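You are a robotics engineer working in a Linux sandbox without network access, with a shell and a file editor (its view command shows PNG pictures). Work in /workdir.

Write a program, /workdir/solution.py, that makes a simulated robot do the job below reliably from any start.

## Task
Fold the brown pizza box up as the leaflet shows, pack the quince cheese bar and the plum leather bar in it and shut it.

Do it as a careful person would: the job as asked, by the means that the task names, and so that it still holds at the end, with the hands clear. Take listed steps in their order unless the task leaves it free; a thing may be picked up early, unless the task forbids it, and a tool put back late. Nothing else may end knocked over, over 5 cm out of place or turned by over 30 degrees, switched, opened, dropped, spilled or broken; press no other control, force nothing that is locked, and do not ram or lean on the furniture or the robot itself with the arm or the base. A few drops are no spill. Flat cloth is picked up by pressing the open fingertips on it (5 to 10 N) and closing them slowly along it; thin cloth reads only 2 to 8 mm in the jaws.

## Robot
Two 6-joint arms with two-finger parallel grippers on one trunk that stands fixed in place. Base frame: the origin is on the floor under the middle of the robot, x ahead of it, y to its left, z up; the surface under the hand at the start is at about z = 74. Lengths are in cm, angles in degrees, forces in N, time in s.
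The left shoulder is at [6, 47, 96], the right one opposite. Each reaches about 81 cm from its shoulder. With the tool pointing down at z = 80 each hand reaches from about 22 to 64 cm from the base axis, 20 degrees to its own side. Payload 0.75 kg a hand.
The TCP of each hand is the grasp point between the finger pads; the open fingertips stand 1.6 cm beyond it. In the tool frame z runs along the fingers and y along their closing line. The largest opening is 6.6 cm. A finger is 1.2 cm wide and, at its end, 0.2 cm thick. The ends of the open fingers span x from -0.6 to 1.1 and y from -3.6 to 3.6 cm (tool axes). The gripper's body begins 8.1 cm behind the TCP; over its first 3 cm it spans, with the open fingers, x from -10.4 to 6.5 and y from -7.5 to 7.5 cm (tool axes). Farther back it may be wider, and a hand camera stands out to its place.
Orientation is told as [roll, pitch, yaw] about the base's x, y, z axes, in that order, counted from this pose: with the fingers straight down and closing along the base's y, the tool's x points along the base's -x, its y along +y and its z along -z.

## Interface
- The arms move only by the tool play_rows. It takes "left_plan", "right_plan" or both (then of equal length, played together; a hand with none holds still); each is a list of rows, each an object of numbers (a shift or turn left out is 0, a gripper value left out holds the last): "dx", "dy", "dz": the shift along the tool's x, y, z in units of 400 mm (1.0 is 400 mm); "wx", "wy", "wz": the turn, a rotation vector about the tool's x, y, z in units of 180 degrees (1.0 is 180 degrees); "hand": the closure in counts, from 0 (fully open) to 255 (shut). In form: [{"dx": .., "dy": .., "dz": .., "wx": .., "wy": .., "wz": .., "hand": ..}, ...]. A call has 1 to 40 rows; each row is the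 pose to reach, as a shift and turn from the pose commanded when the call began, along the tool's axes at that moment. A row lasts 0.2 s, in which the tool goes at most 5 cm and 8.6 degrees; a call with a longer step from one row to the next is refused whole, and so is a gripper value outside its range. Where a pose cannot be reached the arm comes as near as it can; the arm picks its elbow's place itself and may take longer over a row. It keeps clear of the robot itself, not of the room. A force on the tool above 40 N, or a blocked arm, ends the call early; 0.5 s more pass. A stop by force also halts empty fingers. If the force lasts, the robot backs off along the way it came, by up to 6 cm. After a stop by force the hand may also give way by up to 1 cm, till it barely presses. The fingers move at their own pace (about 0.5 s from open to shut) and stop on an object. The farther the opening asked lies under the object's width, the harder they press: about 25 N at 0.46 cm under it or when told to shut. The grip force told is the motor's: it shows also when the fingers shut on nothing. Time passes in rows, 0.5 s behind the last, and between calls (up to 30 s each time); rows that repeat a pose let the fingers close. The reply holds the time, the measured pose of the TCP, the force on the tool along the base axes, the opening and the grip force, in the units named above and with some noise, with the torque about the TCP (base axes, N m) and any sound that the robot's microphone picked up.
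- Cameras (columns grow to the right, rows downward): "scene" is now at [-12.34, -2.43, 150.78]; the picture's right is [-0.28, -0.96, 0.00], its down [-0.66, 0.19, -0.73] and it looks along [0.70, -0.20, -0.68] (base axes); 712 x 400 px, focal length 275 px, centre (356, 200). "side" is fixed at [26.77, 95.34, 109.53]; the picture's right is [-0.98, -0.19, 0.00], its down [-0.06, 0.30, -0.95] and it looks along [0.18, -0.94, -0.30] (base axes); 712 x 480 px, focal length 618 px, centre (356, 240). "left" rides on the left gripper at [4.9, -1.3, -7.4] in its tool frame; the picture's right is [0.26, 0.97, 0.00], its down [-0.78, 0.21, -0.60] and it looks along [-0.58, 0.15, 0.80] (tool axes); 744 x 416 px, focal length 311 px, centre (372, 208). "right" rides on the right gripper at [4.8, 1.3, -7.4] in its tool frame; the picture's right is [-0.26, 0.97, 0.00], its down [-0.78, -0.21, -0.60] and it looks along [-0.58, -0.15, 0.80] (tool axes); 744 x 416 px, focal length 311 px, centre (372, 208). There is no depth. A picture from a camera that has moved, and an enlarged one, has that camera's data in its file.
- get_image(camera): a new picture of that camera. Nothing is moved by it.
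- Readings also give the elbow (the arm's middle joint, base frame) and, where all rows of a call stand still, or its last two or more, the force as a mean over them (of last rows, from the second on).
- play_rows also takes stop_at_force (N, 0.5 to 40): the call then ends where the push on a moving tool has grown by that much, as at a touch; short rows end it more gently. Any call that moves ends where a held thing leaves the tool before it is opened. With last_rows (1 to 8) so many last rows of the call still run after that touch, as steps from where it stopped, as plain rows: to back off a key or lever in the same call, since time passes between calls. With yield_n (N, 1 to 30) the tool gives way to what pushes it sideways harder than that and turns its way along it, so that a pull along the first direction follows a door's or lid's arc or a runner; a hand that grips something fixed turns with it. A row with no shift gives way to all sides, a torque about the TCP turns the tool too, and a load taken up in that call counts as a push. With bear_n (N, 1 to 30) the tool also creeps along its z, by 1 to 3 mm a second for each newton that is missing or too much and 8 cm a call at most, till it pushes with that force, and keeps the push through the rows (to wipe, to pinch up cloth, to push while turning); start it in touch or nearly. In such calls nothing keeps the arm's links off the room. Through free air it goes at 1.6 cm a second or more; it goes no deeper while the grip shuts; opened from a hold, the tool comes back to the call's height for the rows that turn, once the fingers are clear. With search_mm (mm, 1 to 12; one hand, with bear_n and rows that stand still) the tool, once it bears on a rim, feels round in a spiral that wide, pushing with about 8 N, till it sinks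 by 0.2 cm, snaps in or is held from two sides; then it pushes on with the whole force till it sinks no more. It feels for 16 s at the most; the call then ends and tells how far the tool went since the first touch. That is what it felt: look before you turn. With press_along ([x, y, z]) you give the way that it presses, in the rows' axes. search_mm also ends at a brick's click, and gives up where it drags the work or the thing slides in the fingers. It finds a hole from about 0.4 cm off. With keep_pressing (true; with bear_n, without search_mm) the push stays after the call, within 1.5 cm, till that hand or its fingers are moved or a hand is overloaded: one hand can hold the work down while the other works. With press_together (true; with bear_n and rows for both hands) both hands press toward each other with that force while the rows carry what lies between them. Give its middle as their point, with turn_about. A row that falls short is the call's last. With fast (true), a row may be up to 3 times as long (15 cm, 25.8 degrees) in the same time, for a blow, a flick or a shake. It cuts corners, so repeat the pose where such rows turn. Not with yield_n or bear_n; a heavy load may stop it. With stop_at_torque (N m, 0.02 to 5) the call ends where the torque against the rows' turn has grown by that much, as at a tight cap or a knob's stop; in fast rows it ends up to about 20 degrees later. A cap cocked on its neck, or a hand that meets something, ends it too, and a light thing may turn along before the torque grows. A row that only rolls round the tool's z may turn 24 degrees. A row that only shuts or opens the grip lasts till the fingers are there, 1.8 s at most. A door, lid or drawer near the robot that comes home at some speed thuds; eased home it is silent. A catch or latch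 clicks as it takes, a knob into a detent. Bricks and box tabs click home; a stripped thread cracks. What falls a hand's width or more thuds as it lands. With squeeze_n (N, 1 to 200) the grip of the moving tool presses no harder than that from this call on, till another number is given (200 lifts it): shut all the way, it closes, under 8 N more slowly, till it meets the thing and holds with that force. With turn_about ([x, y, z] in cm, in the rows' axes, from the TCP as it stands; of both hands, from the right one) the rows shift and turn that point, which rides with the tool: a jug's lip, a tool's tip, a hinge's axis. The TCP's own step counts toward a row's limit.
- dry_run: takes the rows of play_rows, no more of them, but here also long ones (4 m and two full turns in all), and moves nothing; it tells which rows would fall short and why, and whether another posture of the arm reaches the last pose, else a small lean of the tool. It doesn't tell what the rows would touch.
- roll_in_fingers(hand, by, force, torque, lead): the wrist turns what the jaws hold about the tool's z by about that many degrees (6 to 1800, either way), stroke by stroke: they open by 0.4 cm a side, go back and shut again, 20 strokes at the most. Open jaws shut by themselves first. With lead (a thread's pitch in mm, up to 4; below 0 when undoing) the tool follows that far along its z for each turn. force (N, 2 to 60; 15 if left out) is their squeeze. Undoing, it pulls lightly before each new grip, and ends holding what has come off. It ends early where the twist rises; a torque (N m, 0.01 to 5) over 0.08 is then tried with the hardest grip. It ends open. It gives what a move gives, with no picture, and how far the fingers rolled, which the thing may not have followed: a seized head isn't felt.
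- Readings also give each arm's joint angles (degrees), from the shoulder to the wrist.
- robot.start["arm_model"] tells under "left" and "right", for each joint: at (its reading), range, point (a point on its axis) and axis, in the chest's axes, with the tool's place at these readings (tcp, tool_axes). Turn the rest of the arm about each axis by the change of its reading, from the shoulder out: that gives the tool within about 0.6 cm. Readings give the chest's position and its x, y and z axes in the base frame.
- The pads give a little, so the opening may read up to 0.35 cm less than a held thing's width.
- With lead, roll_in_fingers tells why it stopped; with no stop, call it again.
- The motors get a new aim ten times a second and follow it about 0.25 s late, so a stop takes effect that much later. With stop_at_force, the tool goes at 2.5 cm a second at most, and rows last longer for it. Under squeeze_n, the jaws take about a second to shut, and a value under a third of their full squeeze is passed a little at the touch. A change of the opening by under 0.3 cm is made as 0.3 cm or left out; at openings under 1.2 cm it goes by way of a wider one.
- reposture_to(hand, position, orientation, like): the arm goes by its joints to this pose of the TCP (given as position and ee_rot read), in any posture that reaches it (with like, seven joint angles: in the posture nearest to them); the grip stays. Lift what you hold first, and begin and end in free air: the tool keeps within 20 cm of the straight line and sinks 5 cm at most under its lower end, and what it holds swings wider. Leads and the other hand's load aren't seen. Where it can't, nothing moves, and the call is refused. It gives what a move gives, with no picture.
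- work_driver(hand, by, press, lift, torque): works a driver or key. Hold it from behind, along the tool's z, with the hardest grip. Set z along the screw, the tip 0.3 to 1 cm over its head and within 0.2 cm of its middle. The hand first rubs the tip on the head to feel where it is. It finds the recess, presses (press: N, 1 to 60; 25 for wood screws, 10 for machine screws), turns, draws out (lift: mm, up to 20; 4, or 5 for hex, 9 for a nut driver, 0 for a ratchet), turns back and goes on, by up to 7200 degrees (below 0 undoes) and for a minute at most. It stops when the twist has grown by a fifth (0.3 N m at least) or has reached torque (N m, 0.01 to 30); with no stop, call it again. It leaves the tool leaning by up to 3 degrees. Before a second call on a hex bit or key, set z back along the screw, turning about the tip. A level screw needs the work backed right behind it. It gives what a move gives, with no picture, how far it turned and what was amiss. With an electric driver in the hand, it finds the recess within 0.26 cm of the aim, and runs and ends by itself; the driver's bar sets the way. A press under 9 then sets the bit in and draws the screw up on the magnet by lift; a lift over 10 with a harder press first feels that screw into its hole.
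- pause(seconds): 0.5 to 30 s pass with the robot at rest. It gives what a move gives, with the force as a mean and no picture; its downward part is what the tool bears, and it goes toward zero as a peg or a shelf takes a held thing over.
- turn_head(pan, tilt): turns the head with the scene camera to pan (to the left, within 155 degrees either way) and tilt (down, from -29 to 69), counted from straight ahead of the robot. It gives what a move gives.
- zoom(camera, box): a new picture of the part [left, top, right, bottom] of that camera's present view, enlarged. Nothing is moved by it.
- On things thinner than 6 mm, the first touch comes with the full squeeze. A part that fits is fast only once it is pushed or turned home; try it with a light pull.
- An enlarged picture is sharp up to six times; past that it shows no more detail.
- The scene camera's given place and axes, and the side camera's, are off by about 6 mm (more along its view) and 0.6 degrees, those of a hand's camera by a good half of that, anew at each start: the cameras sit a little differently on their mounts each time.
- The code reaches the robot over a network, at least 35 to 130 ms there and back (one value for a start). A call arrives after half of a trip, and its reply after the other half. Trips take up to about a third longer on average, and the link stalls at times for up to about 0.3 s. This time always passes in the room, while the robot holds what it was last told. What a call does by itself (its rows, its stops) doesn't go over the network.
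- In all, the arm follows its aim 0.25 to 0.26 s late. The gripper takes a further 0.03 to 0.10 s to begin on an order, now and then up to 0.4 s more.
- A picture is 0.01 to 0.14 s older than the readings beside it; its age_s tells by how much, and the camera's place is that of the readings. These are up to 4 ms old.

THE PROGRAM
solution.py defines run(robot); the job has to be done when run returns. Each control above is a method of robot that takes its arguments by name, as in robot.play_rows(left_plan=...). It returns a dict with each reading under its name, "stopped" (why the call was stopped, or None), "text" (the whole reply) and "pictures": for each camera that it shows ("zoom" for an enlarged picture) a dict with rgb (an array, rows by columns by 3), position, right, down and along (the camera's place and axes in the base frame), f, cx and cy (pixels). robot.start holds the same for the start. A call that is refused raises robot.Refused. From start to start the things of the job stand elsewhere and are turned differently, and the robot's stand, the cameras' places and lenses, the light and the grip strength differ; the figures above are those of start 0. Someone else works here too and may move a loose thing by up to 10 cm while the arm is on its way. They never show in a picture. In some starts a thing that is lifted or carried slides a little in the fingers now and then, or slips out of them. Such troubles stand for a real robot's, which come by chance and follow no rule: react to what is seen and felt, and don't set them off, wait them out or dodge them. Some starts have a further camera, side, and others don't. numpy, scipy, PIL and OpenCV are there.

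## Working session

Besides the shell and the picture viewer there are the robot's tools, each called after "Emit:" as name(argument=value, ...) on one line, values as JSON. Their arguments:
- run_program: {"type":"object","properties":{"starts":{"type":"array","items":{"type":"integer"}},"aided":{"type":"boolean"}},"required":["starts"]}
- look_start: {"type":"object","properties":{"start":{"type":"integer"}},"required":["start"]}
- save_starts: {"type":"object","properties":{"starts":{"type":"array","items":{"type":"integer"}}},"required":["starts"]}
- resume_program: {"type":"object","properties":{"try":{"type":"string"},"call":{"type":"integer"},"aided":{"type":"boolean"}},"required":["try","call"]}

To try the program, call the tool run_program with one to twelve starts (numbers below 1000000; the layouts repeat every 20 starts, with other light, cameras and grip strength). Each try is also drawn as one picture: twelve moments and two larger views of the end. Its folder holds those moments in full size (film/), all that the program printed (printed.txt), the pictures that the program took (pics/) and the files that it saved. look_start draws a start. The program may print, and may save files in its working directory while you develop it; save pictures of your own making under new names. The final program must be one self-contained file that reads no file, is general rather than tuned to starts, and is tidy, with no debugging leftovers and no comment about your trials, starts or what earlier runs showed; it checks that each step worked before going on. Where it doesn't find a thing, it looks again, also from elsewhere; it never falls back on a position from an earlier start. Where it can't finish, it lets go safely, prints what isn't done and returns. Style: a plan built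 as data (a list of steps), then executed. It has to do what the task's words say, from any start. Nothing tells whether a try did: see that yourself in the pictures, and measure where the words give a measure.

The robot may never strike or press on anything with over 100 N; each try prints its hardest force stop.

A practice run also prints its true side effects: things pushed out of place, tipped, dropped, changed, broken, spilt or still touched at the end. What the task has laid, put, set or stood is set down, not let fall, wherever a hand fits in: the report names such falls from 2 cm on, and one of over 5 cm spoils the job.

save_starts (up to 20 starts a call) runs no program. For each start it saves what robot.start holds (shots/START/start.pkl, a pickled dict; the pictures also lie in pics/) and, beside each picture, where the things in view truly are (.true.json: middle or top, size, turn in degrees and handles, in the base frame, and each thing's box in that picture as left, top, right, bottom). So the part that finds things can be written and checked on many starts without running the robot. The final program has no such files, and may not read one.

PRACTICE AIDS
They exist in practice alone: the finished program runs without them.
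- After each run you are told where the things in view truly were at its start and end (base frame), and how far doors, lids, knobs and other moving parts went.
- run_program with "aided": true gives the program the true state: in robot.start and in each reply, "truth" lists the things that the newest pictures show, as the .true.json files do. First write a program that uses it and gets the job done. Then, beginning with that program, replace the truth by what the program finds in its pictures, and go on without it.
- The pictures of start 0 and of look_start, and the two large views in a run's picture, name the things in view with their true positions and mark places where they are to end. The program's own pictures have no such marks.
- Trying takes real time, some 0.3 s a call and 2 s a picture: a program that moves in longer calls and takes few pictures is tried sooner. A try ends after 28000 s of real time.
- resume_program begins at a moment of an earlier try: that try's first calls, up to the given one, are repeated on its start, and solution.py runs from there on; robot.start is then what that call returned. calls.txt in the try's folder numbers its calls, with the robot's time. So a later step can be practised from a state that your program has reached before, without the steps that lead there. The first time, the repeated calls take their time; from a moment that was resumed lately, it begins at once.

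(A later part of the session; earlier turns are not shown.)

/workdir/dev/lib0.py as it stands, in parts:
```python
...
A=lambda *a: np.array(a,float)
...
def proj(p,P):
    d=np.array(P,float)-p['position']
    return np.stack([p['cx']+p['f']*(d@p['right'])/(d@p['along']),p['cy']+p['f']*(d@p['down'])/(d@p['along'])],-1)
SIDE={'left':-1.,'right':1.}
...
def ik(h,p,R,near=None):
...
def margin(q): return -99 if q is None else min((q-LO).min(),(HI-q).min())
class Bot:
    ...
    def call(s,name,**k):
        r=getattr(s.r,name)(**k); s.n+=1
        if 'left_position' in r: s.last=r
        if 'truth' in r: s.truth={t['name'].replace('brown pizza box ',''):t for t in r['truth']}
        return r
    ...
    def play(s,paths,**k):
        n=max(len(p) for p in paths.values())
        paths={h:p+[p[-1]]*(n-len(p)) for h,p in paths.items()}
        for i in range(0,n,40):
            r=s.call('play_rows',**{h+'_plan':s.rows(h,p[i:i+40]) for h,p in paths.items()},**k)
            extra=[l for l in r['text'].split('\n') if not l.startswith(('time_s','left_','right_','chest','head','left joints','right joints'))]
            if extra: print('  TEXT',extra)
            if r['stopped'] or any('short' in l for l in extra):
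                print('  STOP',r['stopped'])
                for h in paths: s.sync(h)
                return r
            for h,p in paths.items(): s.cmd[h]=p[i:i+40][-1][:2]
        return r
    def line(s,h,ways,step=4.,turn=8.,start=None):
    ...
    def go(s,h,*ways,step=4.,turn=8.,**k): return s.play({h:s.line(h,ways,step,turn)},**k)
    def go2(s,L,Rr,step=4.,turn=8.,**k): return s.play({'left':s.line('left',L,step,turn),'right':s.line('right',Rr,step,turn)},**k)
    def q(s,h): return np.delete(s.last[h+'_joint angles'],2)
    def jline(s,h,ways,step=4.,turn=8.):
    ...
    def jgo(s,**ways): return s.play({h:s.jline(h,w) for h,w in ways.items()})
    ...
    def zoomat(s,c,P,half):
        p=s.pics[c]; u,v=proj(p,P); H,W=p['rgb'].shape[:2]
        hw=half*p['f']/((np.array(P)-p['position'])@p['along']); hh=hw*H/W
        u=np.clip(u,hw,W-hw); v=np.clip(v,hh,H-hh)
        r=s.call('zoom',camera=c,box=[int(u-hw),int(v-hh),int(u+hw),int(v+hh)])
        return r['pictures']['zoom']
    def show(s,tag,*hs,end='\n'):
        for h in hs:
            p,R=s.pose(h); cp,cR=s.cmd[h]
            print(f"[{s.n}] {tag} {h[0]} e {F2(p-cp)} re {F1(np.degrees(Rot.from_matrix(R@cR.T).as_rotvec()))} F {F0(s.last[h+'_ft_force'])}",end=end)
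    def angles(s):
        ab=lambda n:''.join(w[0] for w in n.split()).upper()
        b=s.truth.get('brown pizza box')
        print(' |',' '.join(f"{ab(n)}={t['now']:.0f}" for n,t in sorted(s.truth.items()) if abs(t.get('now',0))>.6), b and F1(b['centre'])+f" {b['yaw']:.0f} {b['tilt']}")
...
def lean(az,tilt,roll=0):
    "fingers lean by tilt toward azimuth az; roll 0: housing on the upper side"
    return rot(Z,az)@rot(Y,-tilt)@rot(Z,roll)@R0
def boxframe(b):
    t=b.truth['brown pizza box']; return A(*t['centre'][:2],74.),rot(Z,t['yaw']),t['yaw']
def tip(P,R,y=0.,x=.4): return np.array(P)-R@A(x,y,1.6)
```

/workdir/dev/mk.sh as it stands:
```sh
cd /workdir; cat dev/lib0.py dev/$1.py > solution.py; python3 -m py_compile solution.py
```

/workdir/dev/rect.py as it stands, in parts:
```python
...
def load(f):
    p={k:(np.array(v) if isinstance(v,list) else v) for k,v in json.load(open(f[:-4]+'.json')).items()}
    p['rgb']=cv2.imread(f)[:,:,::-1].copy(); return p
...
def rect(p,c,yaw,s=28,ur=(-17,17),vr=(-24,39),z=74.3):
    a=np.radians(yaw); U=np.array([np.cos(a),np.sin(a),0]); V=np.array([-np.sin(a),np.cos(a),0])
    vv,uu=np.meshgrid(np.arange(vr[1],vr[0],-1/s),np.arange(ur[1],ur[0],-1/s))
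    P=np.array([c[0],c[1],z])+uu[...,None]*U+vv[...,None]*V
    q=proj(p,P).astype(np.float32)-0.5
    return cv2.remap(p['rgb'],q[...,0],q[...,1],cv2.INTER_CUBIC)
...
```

View /workdir/tmp/a.png

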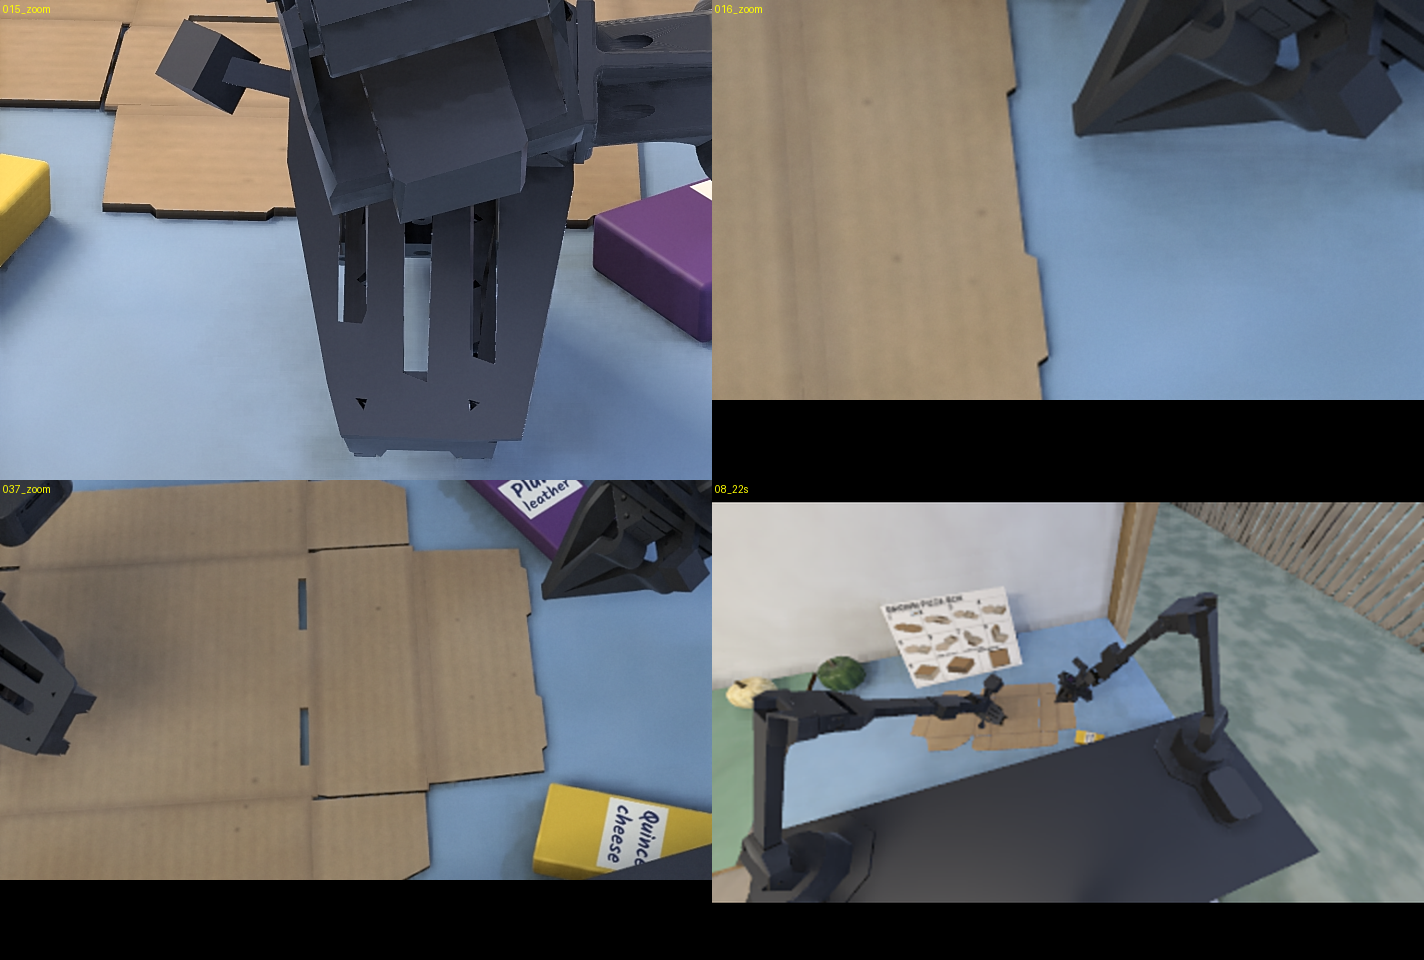

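```bash
cd /workdir; cat > dev/e2.py <<'E'
def run(robot):
    b=Bot(robot); b.call('pause',seconds=.5)
    c,B,yaw=boxframe(b); W=lambda u,v,z=0: c+B@A(u,v,z)
    RL=lean(-50,30); RR=lean(yaw+90,45,-90)
    b.jgo(left=[(tip(W(0,6,15),RL),RL,255)],right=[(tip(W(0,-23,15),RR),RR,255)])
    b.go2([(tip(W(0,6,2),RL),RL,255)],[(tip(W(0,-23,2),RR),RR,255)])
    for z in (-.5,-.9,-1.3):
        b.go2([(tip(W(0,6,max(z,-.9)),RL),RL)],[(tip(W(0,-23,z),RR),RR)],step=1); b.show(f'z{z}','right')
    for v,z in ((-22,-1.3),(-21,-1.3),(-20.5,-1.3),(-20,-1.3),(-20,-.5),(-20,0),(-20,.5),(-20,1),(-19.8,2),(-19.5,3),(-18,3),(-16,3),(-14,3.5),(-12,4),(-10,4.5),(-9,4.5),(-14,4.5),(-22,4.5)):
        b.go('right',(tip(W(0,v,z),RR),RR),step=1); b.show(f'v{v} z{z}','right',end=''); b.angles()
        if (v,z) in((-20,-1.3),(-19.8,2),(-9,4.5)): b.zoomat('scene',W(0,-16,0),12)
    b.zoomat('scene',W(0,-10,0),20); b.angles()
E
sh dev/mk.sh e2
```

```text
(no output)
```

Emit:
run_program(starts=[7], aided=true)

```text
start 7: the program ran to its end; ended at 28 s after 28 calls; force stops 3, the hardest at 49 N; side effects: none; picture: runs/006_start7/film.png
truly, at the start (base frame, cm): brown pizza box middle [40.4, -0.6, 74.1], turned -13.0 degrees; quince cheese bar middle [22.9, -22.2, 74.8], turned 150.0 degrees; brown pizza box inside top [40.5, -0.4, 74.3], turned -13.0 degrees; plum leather bar middle [46.5, -25.1, 74.8], turned -68.0 degrees; brown pizza box inner wall middle [36.5, -18.2, 74.1], turned to -0.0 degrees (shut 90.0, open 0.0); brown pizza box left side middle [29.6, 1.8, 74.1], turned to -0.0 degrees (shut 90.0, open 0.0); brown pizza box left back ear middle [32.1, 12.8, 74.1], turned to 0.0 degrees (shut 90.0, open 0.0); brown pizza box wall top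 middle [37.2, -15.0, 74.1], turned to -0.0 degrees (shut 90.0, open 0.0); brown pizza box back wall middle [43.0, 10.7, 74.1], turned to -0.0 degrees (shut 90.0, open 0.0); brown pizza box front wall middle [37.9, -11.9, 74.1], turned to -0.0 degrees (shut 90.0, open 0.0); brown pizza box right front ear middle [48.7, -14.0, 74.1], turned to -0.0 degrees (shut 90.0, open 0.0); brown pizza box left front ear middle [27.2, -9.1, 74.1], turned to -0.0 degrees (shut 90.0, open 0.0); brown pizza box right side middle [51.2, -3.0, 74.1], turned to -0.0 degrees (shut 90.0, open 0.0); brown pizza box left lid wing middle [35.8, 24.0, 74.1], turned to 0.0 degrees (shut 90.0, open 0.0); brown pizza box right back ear middle [53.7, 7.9, 74.1], turned to 0.0 degrees (shut 90.0, open 0.0); brown pizza box lid middle [45.4, 21.5, 74.1], turned to 0.0 degrees (shut 90.0, open 0.0)
truly, at the end (base frame, cm): brown pizza box middle [40.7, 0.1, 74.2], turned -13.0 degrees; quince cheese bar middle [22.9, -22.2, 74.8], turned 150.0 degrees; brown pizza box inside top [40.8, 0.3, 74.3], turned -13.0 degrees; plum leather bar middle [46.5, -25.1, 74.8], turned -68.0 degrees; brown pizza box back wall middle [43.3, 11.4, 74.1], turned to -0.0 degrees (shut 90.0, open 0.0); brown pizza box inner wall middle [36.6, -17.4, 74.2], turned to -0.0 degrees (shut 90.0, open 0.0); brown pizza box wall top middle [37.3, -14.3, 74.2], turned to -0.0 degrees (shut 90.0, open 0.0); brown pizza box left side middle [29.9, 2.7, 74.2], turned to 0.0 degrees (shut 90.0, open 0.0); brown pizza box right side middle [51.5, -2.4, 74.2], turned to 0.0 degrees (shut 90.0, open 0.0); brown pizza box left back ear middle [32.5, 13.6, 74.2], turned to 0.0 degrees (shut 90.0, open 0.0); brown pizza box right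 back ear middle [54.0, 8.6, 74.2], turned to 0.0 degrees (shut 90.0, open 0.0); brown pizza box front wall middle [38.1, -11.1, 74.2], turned to 0.0 degrees (shut 90.0, open 0.0); brown pizza box right front ear middle [48.9, -13.3, 74.2], turned to 0.0 degrees (shut 90.0, open 0.0); brown pizza box lid middle [45.9, 22.2, 74.1], turned to 0.0 degrees (shut 90.0, open 0.0); brown pizza box left front ear middle [27.4, -8.3, 74.2], turned to 0.0 degrees (shut 90.0, open 0.0); brown pizza box left lid wing middle [36.2, 24.8, 74.2], turned to 0.0 degrees (shut 90.0, open 0.0)
truly, parts that move: brown pizza box inner wall turns from 90 (shut) to 0 (open) degrees: -0 at the start, -0 to -0 on the way, -0 at the end; brown pizza box left side turns from 90 (shut) to 0 (open) degrees: -0 at the start, -0 to -0 on the way, 0 at the end; brown pizza box left back ear turns from 90 (shut) to 0 (open) degrees: 0 at the start, 0 to 0 on the way, 0 at the end; brown pizza box wall top turns from 90 (shut) to 0 (open) degrees: -0 at the start, -0 to -0 on the way, -0 at the end; brown pizza box back wall turns from 90 (shut) to 0 (open) degrees: -0 at the start, -0 to -0 on the way, -0 at the end; brown pizza box front wall turns from 90 (shut) to 0 (open) degrees: -0 at the start, -0 to -0 on the way, 0 at the end; brown pizza box right front ear turns from 90 (shut) to 0 (open) degrees: -0 at the start, -0 to -0 on the way, 0 at the end; brown pizza box left front ear turns from 90 (shut) to 0 (open) degrees: -0 at the start, -0 to -0 on the way, 0 at the end
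er the stop); the commanded pose is now the measured one
[9] v-20.5 z-1.3 r e 0.00,0.00,0.00 re 0.0,0.0,0.0 F -0,-1,2 |  40.6,-0.8,74.1 -13 0
  TEXT ['stops so far: 3, the hardest at 49 N', 'stopped in row 3 (right hand): the force on the tool passed its limit at 42 N (the readings are from after the stop); the commanded pose is now the measured one']
  STOP stopped in row 3 (right hand): the force on the tool passed its limit at 42 N (the readings are from after the stop); the commanded pose is now the measured one
[10] v-20 z-1.3 r e 0.00,0.00,0.00 re 0.0,0.0,0.0 F 1,0,-0 |  40.6,-0.8,74.1 -13 0
  TEXT ['stops so far: 3, the hardest at 49 N']
[12] v-20 z-0.5 r e -0.19,-0.09,0.14 re 0.1,-0.3,-0.1 F -6,-3,5 |  40.7,0.1,74.2 -13 0
  TEXT ['stops so far: 3, the hardest at 49 N']
[13] v-20 z0 r e -0.31,-0.24,-0.47 re -0.3,0.5,-0.2 F -0,-0,-7 |  40.7,0.1,74.2 -13 0
  TEXT ['stops so far: 3, the hardest at 49 N']
[14] v-20 z0.5 r e -0.26,-0.14,-0.54 re -0.3,0.5,0.0 F 3,-0,-10 |  40.7,0.1,74.2 -13 0
  TEXT ['stops so far: 3, the hardest at 49 N']
[15] v-20 z1 r e -0.16,-0.08,-0.59 re -0.2,0.4,0.0 F 4,1,-11 |  40.7,0.1,74.2 -13 0
  TEXT ['stops so far: 3, the hardest at 49 N']
[16] v-19.8 z2 r e -0.05,-0.04,-0.50 re -0.2,0.1,0.0 F 6,2,-11 |  40.7,0.1,74.2 -13 0
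  TEXT ['stops so far: 3, the hardest at 49 N']
[18] v-19.5 z3 r e -0.13,-0.10,-0.56 re -0.2,0.3,0.1 F 6,2,-10 |  40.7,0.1,74.2 -13 0
  TEXT ['stops so far: 3, the hardest at 49 N']
[19] v-18 z3 r e -0.43,-0.21,-0.25 re -0.3,0.2,0.3 F -3,-3,-1 |  40.7,0.1,74.2 -13 0
  TEXT ['stops so far: 3, the hardest at 49 N']
[20] v-16 z3 r e -0.26,-0.12,0.08 re -0.1,-0.4,0.3 F -7,-5,6 |  40.7,0.1,74.2 -13 0
  TEXT ['stops so far: 3, the hardest at 49 N']
[21] v-14 z3.5 r e -0.19,-0.21,0.10 re -0.1,-0.3,0.1 F -6,-5,5 |  40.7,0.1,74.2 -13 0
  TEXT ['stops so far: 3, the hardest at 49 N']
[22] v-12 z4 r e -0.22,-0.16,0.07 re -0.1,-0.3,0.1 F -7,-6,5 |  40.7,0.1,74.2 -13 0
  TEXT ['stops so far: 3, the hardest at 49 N']
[23] v-10 z4.5 r e -0.18,-0.18,0.07 re -0.2,-0.3,0.1 F -7,-6,5 |  40.7,0.1,74.2 -13 0
  TEXT ['stops so far: 3, the hardest at 49 N']
[24] v-9 z4.5 r e -0.18,-0.22,0.03 re -0.2,-0.3,0.1 F -6,-6,5 |  40.7,0.1,74.2 -13 0
  TEXT ['stops so far: 3, the hardest at 49 N']
[26] v-14 z4.5 r e -0.14,-0.12,-0.79 re -0.9,0.3,0.0 F 9,6,-10 |  40.7,0.1,74.2 -13 0
  TEXT ['stops so far: 3, the hardest at 49 N']
[27] v-22 z4.5 r e -0.03,-0.02,-0.53 re -0.3,0.3,-0.1 F 8,3,-10 |  40.7,0.1,74.2 -13 0
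 |  40.7,0.1,74.2 -13 0
```

```bash
cd /workdir
python3 - <<'E'
import sys; sys.path.insert(0,'dev')
from rect import *
def hit(p,u,v,z):
    d=p['along']+p['right']*(u-p['cx'])/p['f']+p['down']*(v-p['cy'])/p['f']
    return p['position']+d*(z-p['position'][2])/d[2]
p=load('shots/0/pics/000_scene.png')
for z in (83.3,): print(hit(p,100,391,z),hit(p,520,267,z))
out=[]
for i in range(20):
    ims=[]
    p=load(f'shots/{i}/pics/000_scene.png')
    im=rect(p,(0,0),0,s=3.2,ur=(5,95),vr=(-60,75),z=74)
    for x in range(10,95,10): cv2.line(im,(0,int((95-x)*3.2)),(8,int((95-x)*3.2)),(255,255,0)); cv2.putText(im,str(x),(10,int((95-x)*3.2)+4),0,.35,(255,255,0))
    cv2.line(im,(240,0),(240,300),(255,0,0)); cv2.putText(im,str(i),(400,20),0,.6,(255,255,255))
    out.append(im[:288,:432])
cv2.imwrite('tmp/a.png',np.vstack([np.hstack(out[k:k+4]) for k in range(0,20,4)])[:,:,::-1])
E
python3 - <<'E'
s=open('/workdir/dev/lib0.py').read()
s=s.replace("('time_s','left_'","('stop','time_s','left_'")
s=s.replace("print('  STOP',r['stopped'])","print('  STOP',str(r['stopped'])[:90])")
open('/workdir/dev/lib0.py','w').write(s)
E
```

```text
[16.4284041  44.13227486 83.3       ] [ 17.11832671 -59.67525511  83.3       ]
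```

View /workdir/tmp/a.png

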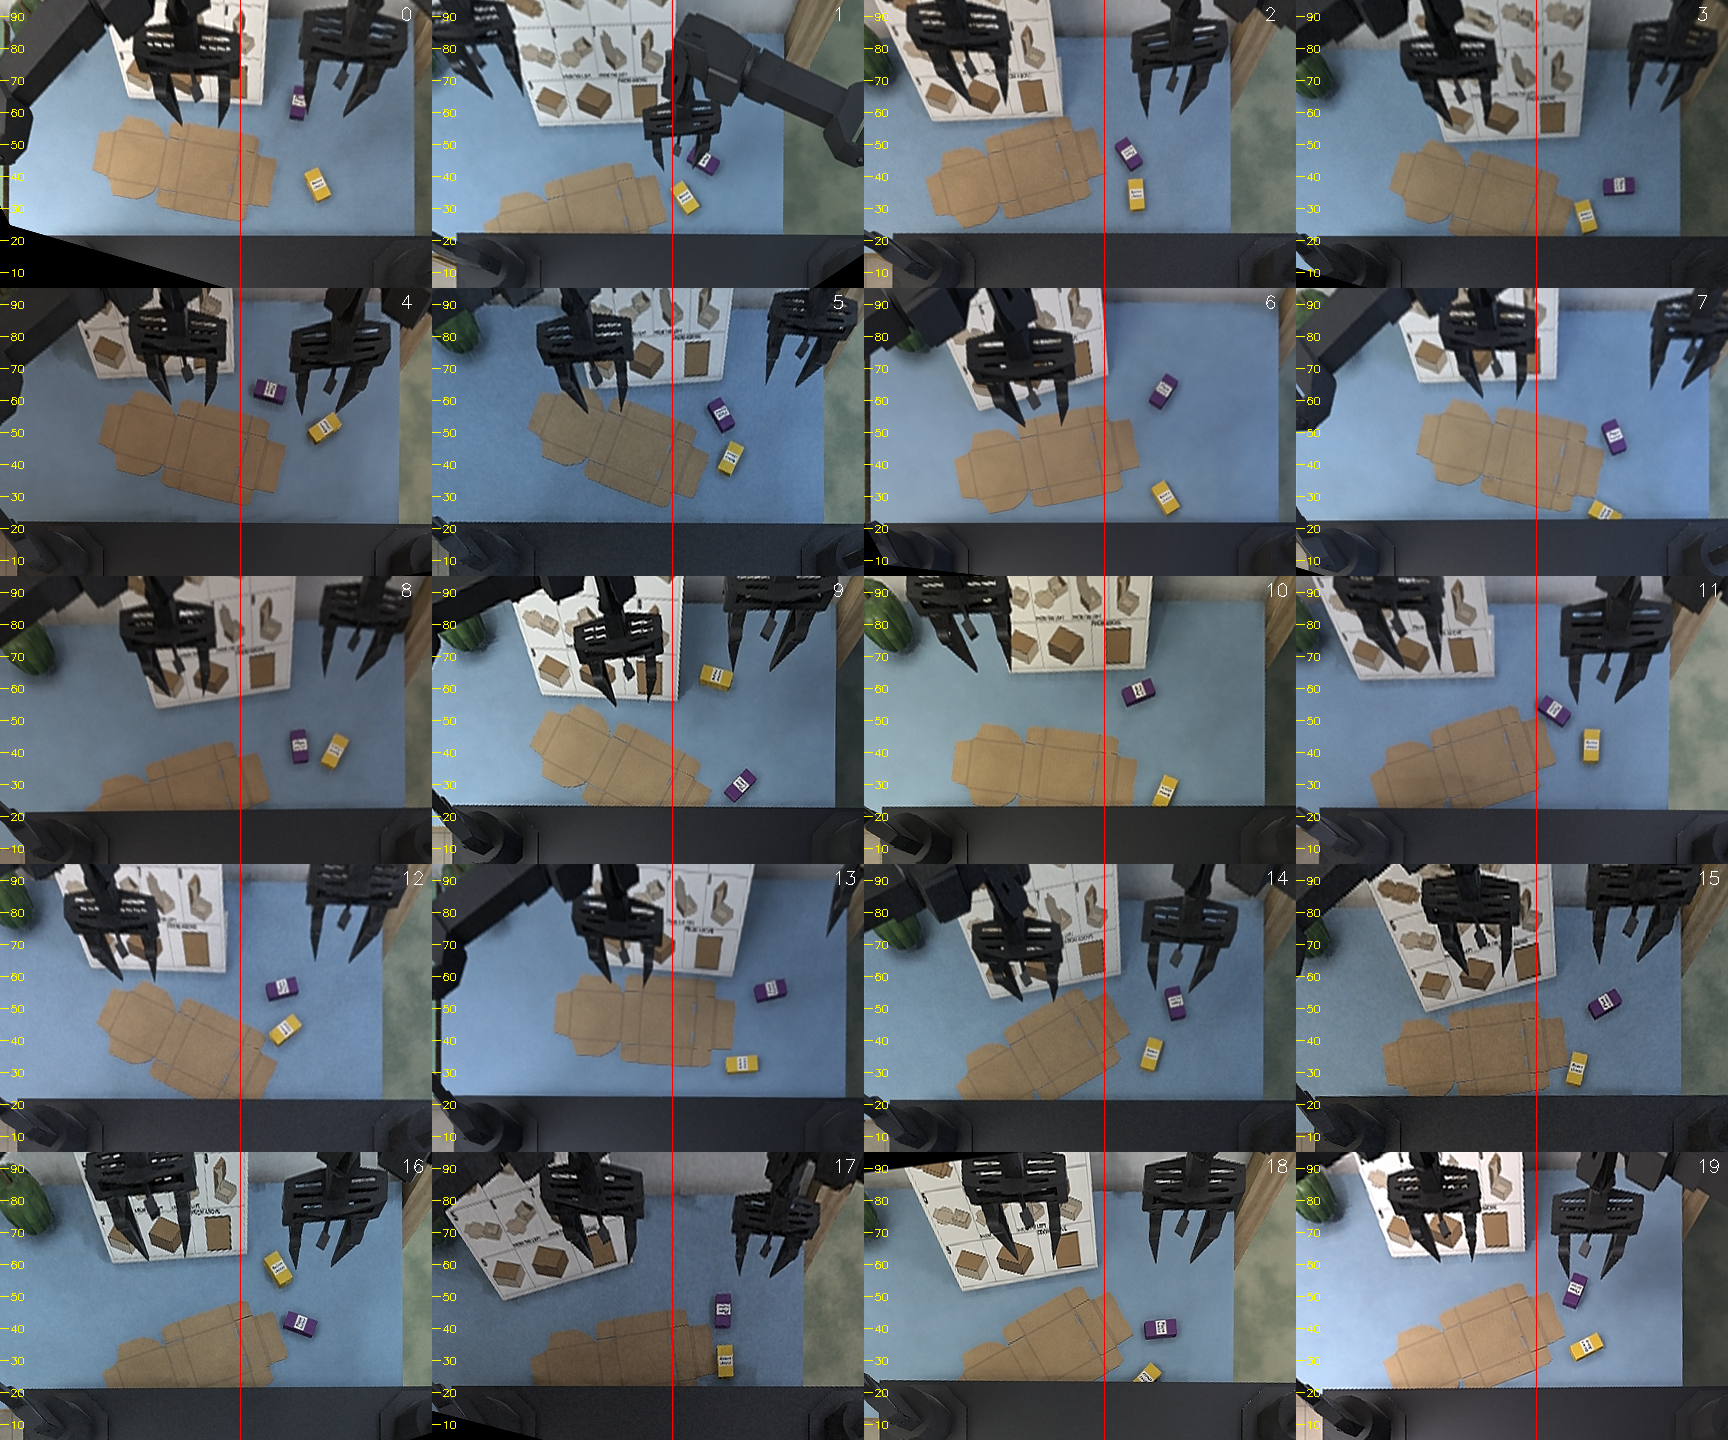

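```bash
cd /workdir
cat > dev/e3.py <<'E'
def run(robot):
    b=Bot(robot); b.call('pause',seconds=.5)
    c,B,yaw=boxframe(b); W=lambda u,v,z=0: c+B@A(u,v,z)
    RL=lean(-50,30); RR=lean(yaw,0,-90)
    b.jgo(left=[(tip(W(2,7,15),RL),RL,255)],right=[(tip(W(-15.5,-5,15),RR),RR,255)])
    b.go2([(tip(W(2,7,2),RL),RL,255)],[(tip(W(-15.5,-5,2),RR),RR,255)])
    for z in (.5,0,-.3,-.6,-.9):
        b.go2([(tip(W(2,7,max(z,-.9)),RL),RL)],[(tip(W(-15.5,-5,z),RR),RR)],step=1); b.show(f'z{z}','right')
    def T(u,z,pic=False):
        b.go('right',(tip(W(u,-5,z),RR),RR),step=.7); b.show(f'u{u:.1f} z{z:.1f}','right',end=''); b.angles()
        if pic: b.zoomat('scene',W(-10,-3,0),12)
    for u,z in ((-14.5,-.9),(-13.7,-.9),(-13.2,-.9),(-12.8,-.9),(-12.8,0),(-12.8,.6),(-12.8,1.2),(-12.6,2),(-12,3),(-11,3.5),(-10,4),(-9,4),(-8,4),(-14,4)):
        T(u,z,z in (2,4))
    for um in (-7,-6,-5,-4):
        T(um,4);T(-14,4)
E
sh dev/mk.sh e3
```

```text
(no output)
```

Emit:
run_program(starts=[7], aided=true)

```text
start 7: the program ran to its end; ended at 49 s after 35 calls; force stops 0; side effects: sweets box is still touched; picture: runs/007_start7/film.png
truly, at the start (base frame, cm): brown pizza box middle [40.4, -0.6, 74.1], turned -13.0 degrees; quince cheese bar middle [22.9, -22.2, 74.8], turned 150.0 degrees; brown pizza box inside top [40.5, -0.4, 74.3], turned -13.0 degrees; plum leather bar middle [46.5, -25.1, 74.8], turned -68.0 degrees; brown pizza box inner wall middle [36.5, -18.2, 74.1], turned to -0.0 degrees (shut 90.0, open 0.0); brown pizza box left side middle [29.6, 1.8, 74.1], turned to -0.0 degrees (shut 90.0, open 0.0); brown pizza box left back ear middle [32.1, 12.8, 74.1], turned to 0.0 degrees (shut 90.0, open 0.0); brown pizza box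 wall top middle [37.2, -15.0, 74.1], turned to -0.0 degrees (shut 90.0, open 0.0); brown pizza box back wall middle [43.0, 10.7, 74.1], turned to -0.0 degrees (shut 90.0, open 0.0); brown pizza box front wall middle [37.9, -11.9, 74.1], turned to -0.0 degrees (shut 90.0, open 0.0); brown pizza box right front ear middle [48.7, -14.0, 74.1], turned to -0.0 degrees (shut 90.0, open 0.0); brown pizza box left front ear middle [27.2, -9.1, 74.1], turned to -0.0 degrees (shut 90.0, open 0.0); brown pizza box right side middle [51.2, -3.0, 74.1], turned to -0.0 degrees (shut 90.0, open 0.0); brown pizza box left lid wing middle [35.8, 24.0, 74.1], turned to 0.0 degrees (shut 90.0, open 0.0); brown pizza box right back ear middle [53.7, 7.9, 74.1], turned to 0.0 degrees (shut 90.0, open 0.0); brown pizza box lid middle [45.4, 21.5, 74.1], turned to 0.0 degrees (shut 90.0, open 0.0)
truly, at the end (base frame, cm): brown pizza box middle [41.1, -1.1, 74.1], turned -11.0 degrees; quince cheese bar middle [22.9, -22.2, 74.8], turned 150.0 degrees; brown pizza box inside top [41.1, -0.9, 74.3], turned -11.0 degrees; plum leather bar middle [46.5, -25.1, 74.8], turned -68.0 degrees; brown pizza box back wall middle [43.2, 10.3, 74.1], turned to 0.0 degrees (shut 90.0, open 0.0); brown pizza box left front ear middle [28.1, -10.1, 74.2], turned to 0.0 degrees (shut 90.0, open 0.0); brown pizza box left side middle [30.2, 1.0, 74.1], turned to 0.0 degrees (shut 90.0, open 0.0); brown pizza box right back ear middle [54.0, 7.9, 74.2], turned to 0.0 degrees (shut 90.0, open 0.0); brown pizza box right side middle [51.9, -3.2, 74.2], turned to 0.0 degrees (shut 90.0, open 0.0); brown pizza box left back ear middle [32.3, 12.0, 74.2], turned to 0.0 degrees (shut 90.0, open 0.0); brown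 pizza box front wall middle [38.9, -12.5, 74.2], turned to -0.0 degrees (shut 90.0, open 0.0); brown pizza box lid middle [45.3, 21.1, 74.1], turned to -0.0 degrees (shut 90.0, open 0.0); brown pizza box wall top middle [38.3, -15.7, 74.2], turned to 0.0 degrees (shut 90.0, open 0.0); brown pizza box right lid wing middle [55.2, 19.6, 74.2], turned to 0.0 degrees (shut 90.0, open 0.0); brown pizza box inner wall middle [37.7, -18.8, 74.2], turned to -0.0 degrees (shut 90.0, open 0.0); brown pizza box left lid wing middle [35.6, 23.3, 74.2], turned to 0.0 degrees (shut 90.0, open 0.0)
truly, parts that move: brown pizza box inner wall turns from 90 (shut) to 0 (open) degrees: -0 at the start, -0 to -0 on the way, -0 at the end; brown pizza box left side turns from 90 (shut) to 0 (open) degrees: -0 at the start, -0 to -0 on the way, 0 at the end; brown pizza box left back ear turns from 90 (shut) to 0 (open) degrees: 0 at the start, 0 to 0 on the way, 0 at the end; brown pizza box wall top turns from 90 (shut) to 0 (open) degrees: -0 at the start, -0 to -0 on the way, 0 at the end; brown pizza box back wall turns from 90 (shut) to 0 (open) degrees: -0 at the start, -0 to -0 on the way, 0 at the end; brown pizza box front wall turns from 90 (shut) to 0 (open) degrees: -0 at the start, -0 to -0 on the way, -0 at the end; brown pizza box right front ear turns from 90 (shut) to 0 (open) degrees: -0 at the start, -0 to -0 on the way, 0 at the end; brown pizza box left front ear turns from 90 (shut) to 0 (open) degrees: -0 at the start, -0 to -0 on the way, 0 at the end
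proached as far as the arm can: row 1 (row 1: the arm would meet the robot's body; short by 0.7 cm and 0.0 degrees)"]
  STOP None
[10] u-13.7 z-0.9 r e 0.00,0.00,0.00 re 0.0,0.0,0.0 F -1,0,3 |  40.6,-0.8,74.1 -13 0
  TEXT ["right hand out of reach, approached as far as the arm can: row 1 (row 1: the arm would meet the robot's body; short by 0.6 cm and 0.0 degrees)"]
  STOP None
[11] u-13.2 z-0.9 r e 0.00,0.00,0.00 re 0.0,0.0,0.0 F -2,0,3 |  40.6,-0.8,74.1 -13 0
  TEXT ["right hand out of reach, approached as far as the arm can: row 1 (row 1: the arm would meet the robot's body; short by 0.7 cm and 0.0 degrees)"]
  STOP None
[12] u-12.8 z-0.9 r e 0.00,0.00,0.00 re 0.0,0.0,0.0 F -0,0,3 |  40.6,-0.8,74.1 -13 0
  TEXT ["right hand out of reach, approached as far as the arm can: row 1 (row 1: the arm would meet the robot's body; short by 0.5 cm and 0.0 degrees)"]
  STOP None
[13] u-12.8 z0.0 r e 0.00,0.00,0.00 re 0.0,0.0,0.0 F -2,-5,4 |  40.6,-0.8,74.1 -13 0
[14] u-12.8 z0.6 r e 0.08,-0.22,-0.07 re -0.0,-0.2,-0.3 F -5,-12,3 |  41.0,-1.0,74.1 -11 0
[15] u-12.8 z1.2 r e 0.05,-0.41,-0.69 re -0.5,0.0,-0.3 F -2,-2,-1 |  41.0,-1.0,74.1 -11 0
[16] u-12.6 z2.0 r e -0.27,-0.61,-1.42 re -1.3,0.4,-0.1 F -1,-2,-6 |  41.0,-1.0,74.1 -11 0
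[18] u-12.0 z3.0 r e -0.27,-0.68,-1.64 re -1.6,0.6,-0.1 F -0,1,-8 |  41.0,-1.0,74.1 -11 0
[19] u-11.0 z3.5 r e -0.30,-0.68,-1.60 re -1.6,0.6,-0.1 F 1,1,-8 |  41.0,-1.0,74.1 -11 0
[20] u-10.0 z4.0 r e -0.30,-0.64,-1.59 re -1.6,0.7,-0.1 F -1,0,-8 |  41.0,-1.0,74.1 -11 0
[22] u-9.0 z4.0 r e -0.19,-0.49,-1.13 re -1.0,0.3,-0.1 F -3,-3,-4 |  41.0,-1.0,74.1 -11 0
[24] u-8.0 z4.0 r e -0.16,-0.35,-0.69 re -0.6,0.1,-0.1 F -5,-7,-1 |  41.0,-1.0,74.1 -11 0
[26] u-14.0 z4.0 r e 0.05,-0.48,-1.30 re -1.2,0.5,-0.0 F 6,15,-8 |  41.0,-1.0,74.1 -11 0
[28] u-7.0 z4.0 r e -0.03,-0.26,-0.15 re -0.1,-0.1,-0.1 F -8,-11,2 |  41.0,-1.1,74.1 -11 0
[29] u-14.0 z4.0 r e -0.00,-0.46,-1.27 re -1.2,0.5,-0.0 F 7,14,-6 |  41.0,-1.1,74.1 -11 0
[30] u-6.0 z4.0 r e -0.09,-0.17,-0.13 re -0.0,-0.1,-0.1 F -7,-12,2 |  41.0,-1.1,74.1 -11 0
[31] u-14.0 z4.0 r e 0.02,-0.44,-1.25 re -1.2,0.5,-0.0 F 6,15,-5 |  41.0,-1.1,74.1 -11 0
[32] u-5.0 z4.0 r e -0.05,-0.24,-0.15 re -0.1,-0.1,-0.1 F -9,-13,3 |  41.0,-1.1,74.1 -11 0
[33] u-14.0 z4.0 r e 0.02,-0.48,-1.27 re -1.2,0.5,-0.1 F 8,16,-6 |  41.0,-1.1,74.1 -11 0
[34] u-4.0 z4.0 r e -0.08,-0.24,-0.21 re -0.1,-0.1,-0.2 F -8,-13,3 |  41.0,-1.1,74.1 -11 0
[35] u-14.0 z4.0 r e -0.01,-0.38,-1.33 re -1.2,0.5,-0.1 F 6,14,-6 |  41.1,-1.1,74.1 -11 0
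```

```bash
cd /workdir
python3 - <<'E'
s=open('/workdir/dev/lib0.py').read()
s=s.replace("            extra=[l","            s.log.append(({h:(ik(h,*s.cmd[h],s.q(h)),[ik(h,p[0],p[1],s.q(h)) for p in paths[h][i:i+40]]) for h in paths},{k:v for k,v in r.items() if k not in('pictures',)}))\n            extra=[l")
s=s.replace("s.n=0\n","s.n=0; s.log=[]\n")
s=s.replace("    def q(s,h):","    def save(s): pickle.dump(s.log,open('log.pkl','wb'))\n    def q(s,h):")
open('/workdir/dev/lib0.py','w').write(s)
E
cat > dev/e3.py <<'E'
def run(robot):
    b=Bot(robot); b.call('pause',seconds=.5)
    c,B,yaw=boxframe(b); W=lambda u,v,z=0: c+B@A(u,v,z)
    RL=lean(-40,30); RR=lean(yaw,0,-90)
    b.jgo(left=[(tip(W(2,7,15),RL),RL,255)],right=[(tip(W(-15.5,-5,15),RR),RR,255)])
    b.go2([(tip(W(2,7,2),RL),RL,255)],[(tip(W(-15.5,-5,2),RR),RR,255)])
    for z in (.5,0,-.3,-.6,-.9):
        b.go2([(tip(W(2,7,max(z,-.9)),RL),RL)],[(tip(W(-15.5,-5,z),RR),RR)],step=1); b.show(f'z{z}','right')
    def T(u,z,pic=False):
        b.go('right',(tip(W(u,-5,z),RR),RR),step=.7); b.show(f'u{u:.1f} z{z:.1f}','right',end=''); b.angles()
        if pic: b.zoomat('scene',W(-10,-3,0),12)
    for u,z in ((-14.5,-.9),(-13.7,-.9),(-13.2,-.9),(-12.8,-.9),(-12.8,0),(-12.8,.6),(-12.8,1.2),(-12.6,2),(-12,3),(-11,3.5),(-10,4),(-9,4),(-8,4),(-14,4)):
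        T(u,z,z in (2,3))
    for um in (-7,-6,-5,-4):
        T(um,4);T(-14,4)
    b.save()
E
sh dev/mk.sh e3
```

```text
(no output)
```

Emit:
run_program(starts=[13], aided=true)

```text
start 13: the program ran to its end; ended at 50 s after 32 calls; force stops 0; side effects: sweets box is still touched; picture: runs/008_start13/film.png
truly, at the start (base frame, cm): brown pizza box middle [46.0, 1.3, 74.1], turned -4.0 degrees; quince cheese bar middle [31.7, -21.9, 74.8], turned 4.0 degrees; brown pizza box inside top [46.0, 1.5, 74.3], turned -4.0 degrees; plum leather bar middle [54.9, -30.7, 74.8], turned 13.0 degrees; brown pizza box left back ear middle [35.7, 13.2, 74.1], turned to 0.0 degrees (shut 90.0, open 0.0); brown pizza box left side middle [35.0, 2.0, 74.1], turned to -0.0 degrees (shut 90.0, open 0.0); brown pizza box back wall middle [46.7, 12.8, 74.1], turned to -0.0 degrees (shut 90.0, open 0.0); brown pizza box left lid wing middle [37.5, 24.9, 74.1], turned to 0.0 degrees (shut 90.0, open 0.0); brown pizza box left front ear middle [34.2, -9.2, 74.1], turned to -0.0 degrees (shut 90.0, open 0.0); brown pizza box lid middle [47.5, 23.9, 74.1], turned to 0.0 degrees (shut 90.0, open 0.0); brown pizza box front wall middle [45.3, -10.3, 74.1], turned to -0.0 degrees (shut 90.0, open 0.0); brown pizza box inner wall middle [44.8, -16.7, 74.1], turned to -0.0 degrees (shut 90.0, open 0.0); brown pizza box right back ear middle [57.8, 11.8, 74.1], turned to 0.0 degrees (shut 90.0, open 0.0); brown pizza box right side middle [57.0, 0.6, 74.1], turned to -0.0 degrees (shut 90.0, open 0.0); brown pizza box wall top middle [45.0, -13.5, 74.1], turned to -0.0 degrees (shut 90.0, open 0.0); brown pizza box right lid wing middle [57.4, 23.6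, 74.1], turned to 0.0 degrees (shut 90.0, open 0.0)
truly, at the end (base frame, cm): brown pizza box middle [46.6, 0.7, 74.1], turned -4.0 degrees; quince cheese bar middle [31.7, -21.9, 74.8], turned 4.0 degrees; brown pizza box inside top [46.7, 0.9, 74.3], turned -4.0 degrees; plum leather bar middle [54.9, -30.7, 74.8], turned 13.0 degrees; brown pizza box back wall middle [47.4, 12.3, 74.1], turned to 0.0 degrees (shut 90.0, open 0.0); brown pizza box left side middle [35.6, 1.5, 74.2], turned to 0.0 degrees (shut 90.0, open 0.0); brown pizza box left front ear middle [34.9, -9.8, 74.2], turned to 0.0 degrees (shut 90.0, open 0.0); brown pizza box right back ear middle [58.4, 11.3, 74.2], turned to 0.0 degrees (shut 90.0, open 0.0); brown pizza box right side middle [57.7, 0.0, 74.2], turned to 0.0 degrees (shut 90.0, open 0.0); brown pizza box left back ear middle [36.4, 12.7, 74.2], turned to 0.0 degrees (shut 90.0, open 0.0); brown pizza box lid middle [48.1, 23.3, 74.2], turned to -0.0 degrees (shut 90.0, open 0.0); brown pizza box front wall middle [45.9, -10.8, 74.2], turned to -0.0 degrees (shut 90.0, open 0.0); brown pizza box right lid wing middle [58.1, 23.0, 74.2], turned to 0.0 degrees (shut 90.0, open 0.0); brown pizza box wall top middle [45.7, -14.0, 74.2], turned to 0.0 degrees (shut 90.0, open 0.0); brown pizza box left lid wing middle [38.2, 24.3, 74.2], turned to 0.0 degrees (shut 90.0, open 0.0); brown pizza box inner wall middle [45.5, -17.2, 74.2], turned to -0.0 degrees (shut 90.0, open 0.0)
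truly, parts that move: brown pizza box left back ear turns from 90 (shut) to 0 (open) degrees: 0 at the start, 0 to 0 on the way, 0 at the end; brown pizza box left side turns from 90 (shut) to 0 (open) degrees: -0 at the start, -0 to -0 on the way, 0 at the end; brown pizza box back wall turns from 90 (shut) to 0 (open) degrees: -0 at the start, -0 to -0 on the way, 0 at the end; brown pizza box left lid wing turns from 90 (shut) to 0 (open) degrees: 0 at the start, 0 to 0 on the way, 0 at the end; brown pizza box left front ear turns from 90 (shut) to 0 (open) degrees: -0 at the start, -0 to -0 on the way, 0 at the end; brown pizza box lid turns from 90 (shut) to 0 (open) degrees: 0 at the start, 0 to 0 on the way, -0 at the end; brown pizza box front wall turns from 90 (shut) to 0 (open) degrees: -0 at the start, -0 to -0 on the way, -0 at the end; brown pizza box inner wall turns from 90 (shut) to 0 (open) degrees: -0 at the start, -0 to -0 on the way, -0 at the end
[4] z0.5 r e 0.26,0.10,0.42 re -0.2,-0.6,0.1 F 2,2,4
[5] z0 r e 0.26,0.09,0.30 re -0.3,-0.6,0.1 F 0,1,4
[6] z-0.3 r e 0.31,0.12,0.35 re -0.1,-0.7,0.2 F 1,2,5
[7] z-0.6 r e 0.33,0.11,0.63 re -0.0,-0.7,0.2 F 2,4,12
[8] z-0.9 r e 0.34,0.11,0.93 re -0.0,-0.7,0.2 F 1,1,16
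[9] u-14.5 z-0.9 r e -0.65,0.23,0.93 re -0.4,-0.4,0.7 F -13,-20,18 |  46.4,0.9,74.1 -4 0
[10] u-13.7 z-0.9 r e -1.22,0.50,0.92 re -0.4,-0.2,1.3 F -13,-18,15 |  46.4,0.9,74.1 -4 0
[11] u-13.2 z-0.9 r e -1.50,0.70,0.92 re -0.3,-0.1,1.6 F -16,-18,18 |  46.4,0.9,74.1 -4 0
[12] u-12.8 z-0.9 r e -1.66,0.89,0.94 re -0.2,-0.1,1.8 F -16,-18,18 |  46.4,0.9,74.1 -4 0
[13] u-12.8 z0.0 r e -0.22,0.06,0.02 re -0.3,-0.2,0.4 F -8,-10,4 |  46.5,0.9,74.1 -4 0
[14] u-12.8 z0.6 r e -0.20,-0.13,-0.57 re -0.7,-0.1,0.4 F -4,-5,-2 |  46.5,0.9,74.1 -4 0
[15] u-12.8 z1.2 r e -0.19,-0.38,-1.17 re -1.3,0.3,0.3 F 2,4,-6 |  46.5,0.9,74.1 -4 0
[16] u-12.6 z2.0 r e -0.25,-0.59,-1.54 re -1.7,0.5,0.1 F -0,0,-8 |  46.5,0.9,74.1 -4 0
[18] u-12.0 z3.0 r e -0.23,-0.55,-1.53 re -1.7,0.5,0.1 F -1,0,-8 |  46.5,0.8,74.1 -4 0
[20] u-11.0 z3.5 r e -0.07,-0.52,-1.21 re -1.4,0.3,-0.0 F -2,-4,-6 |  46.5,0.8,74.1 -4 0
[21] u-10.0 z4.0 r e -0.08,-0.37,-0.83 re -1.1,0.2,0.1 F -5,-5,-4 |  46.5,0.8,74.1 -4 0
[22] u-9.0 z4.0 r e 0.09,-0.19,-0.03 re -0.3,-0.4,0.0 F -10,-13,2 |  46.5,0.8,74.1 -4 0
[23] u-8.0 z4.0 r e 0.06,-0.17,-0.01 re -0.4,-0.4,0.0 F -10,-13,2 |  46.5,0.8,74.1 -4 0
[24] u-14.0 z4.0 r e 0.21,-0.41,-1.20 re -1.4,0.3,-0.0 F 9,16,-5 |  46.6,0.8,74.1 -4 0
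[25] u-7.0 z4.0 r e 0.10,-0.16,0.05 re -0.3,-0.4,0.1 F -10,-14,1 |  46.6,0.8,74.1 -4 0
[26] u-14.0 z4.0 r e 0.18,-0.37,-1.15 re -1.4,0.3,-0.0 F 9,16,-6 |  46.6,0.8,74.1 -4 0
[27] u-6.0 z4.0 r e 0.05,-0.15,-0.03 re -0.4,-0.4,0.1 F -12,-14,1 |  46.6,0.8,74.1 -4 0
[28] u-14.0 z4.0 r e 0.24,-0.40,-1.18 re -1.4,0.3,-0.0 F 10,16,-6 |  46.6,0.8,74.1 -4 0
[29] u-5.0 z4.0 r e 0.02,-0.15,0.03 re -0.4,-0.4,0.1 F -12,-16,2 |  46.6,0.8,74.1 -4 0
[30] u-14.0 z4.0 r e 0.18,-0.47,-1.16 re -1.4,0.2,-0.0 F 9,16,-6 |  46.6,0.8,74.1 -4 0
[31] u-4.0 z4.0 r e 0.12,-0.11,0.00 re -0.4,-0.4,0.1 F -12,-15,1 |  46.6,0.7,74.1 -4 0
[32] u-14.0 z4.0 r e 0.25,-0.35,-1.16 re -1.4,0.2,-0.0 F 9,16,-6 |  46.6,0.7,74.1 -4 0
```

```bash
cd /workdir; cat > dev/e4.py <<'E'
def run(robot):
    b=Bot(robot); b.call('pause',seconds=.5)
    c,B,yaw=boxframe(b); W=lambda u,v,z=0: c+B@A(u,v,z)
    rng=np.random.default_rng(1)
    park={'left':(A(32,42,100),lean(-20,0)),'right':(A(32,-42,100),lean(20,0))}
    b.jgo(left=[park['left']+(255,)],right=[park['right']+(255,)])
    recs=[]
    for h in ('left','right'):
        s=SIDE[h]; n=0
        while n<14:
            P=A(rng.uniform(32,42),rng.uniform(-10,10),rng.uniform(79,86))
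            R=lean(s*rng.uniform(20,90),rng.uniform(0,45),rng.uniform(-100,100))
            p=tip(P,R); q=ik(h,p,R)
            if margin(q)<15 or (p+R@A(-10.4,0,-10))[0]<23 or (p+R@A(-10.4,0,-10))[2]<78: continue
            cam=p+R@A(4.9,0,-7.4); d=R@A(-.58,0,.8); g=cam+d*(74-cam[2])/d[2]
            g=B.T@(g-c)
            if d[2]>-.6 or abs(g[0])>12 or abs(g[1])>18: continue
            n+=1
            b.jgo(**{h:[(p,R,255)]}); pic=b.pic(h); recs.append((h,pic,dict(b.last,pictures=None)))
            if n%3==0:
                for k in range(6):
                    d=rng.normal(size=3); d*=(.4,1,2.5)[k%3]/np.linalg.norm(d)
                    b.go(h,(b.cmd[h][0]+d,R),step=1.5)
                pic=b.pic(h); recs.append((h,pic,dict(b.last,pictures=None)))
        b.jgo(**{h:[park[h]+(255,)]})
    pickle.dump(recs,open('recs.pkl','wb'))
    b.save()
E
sh dev/mk.sh e4
```

```text
(no output)
```

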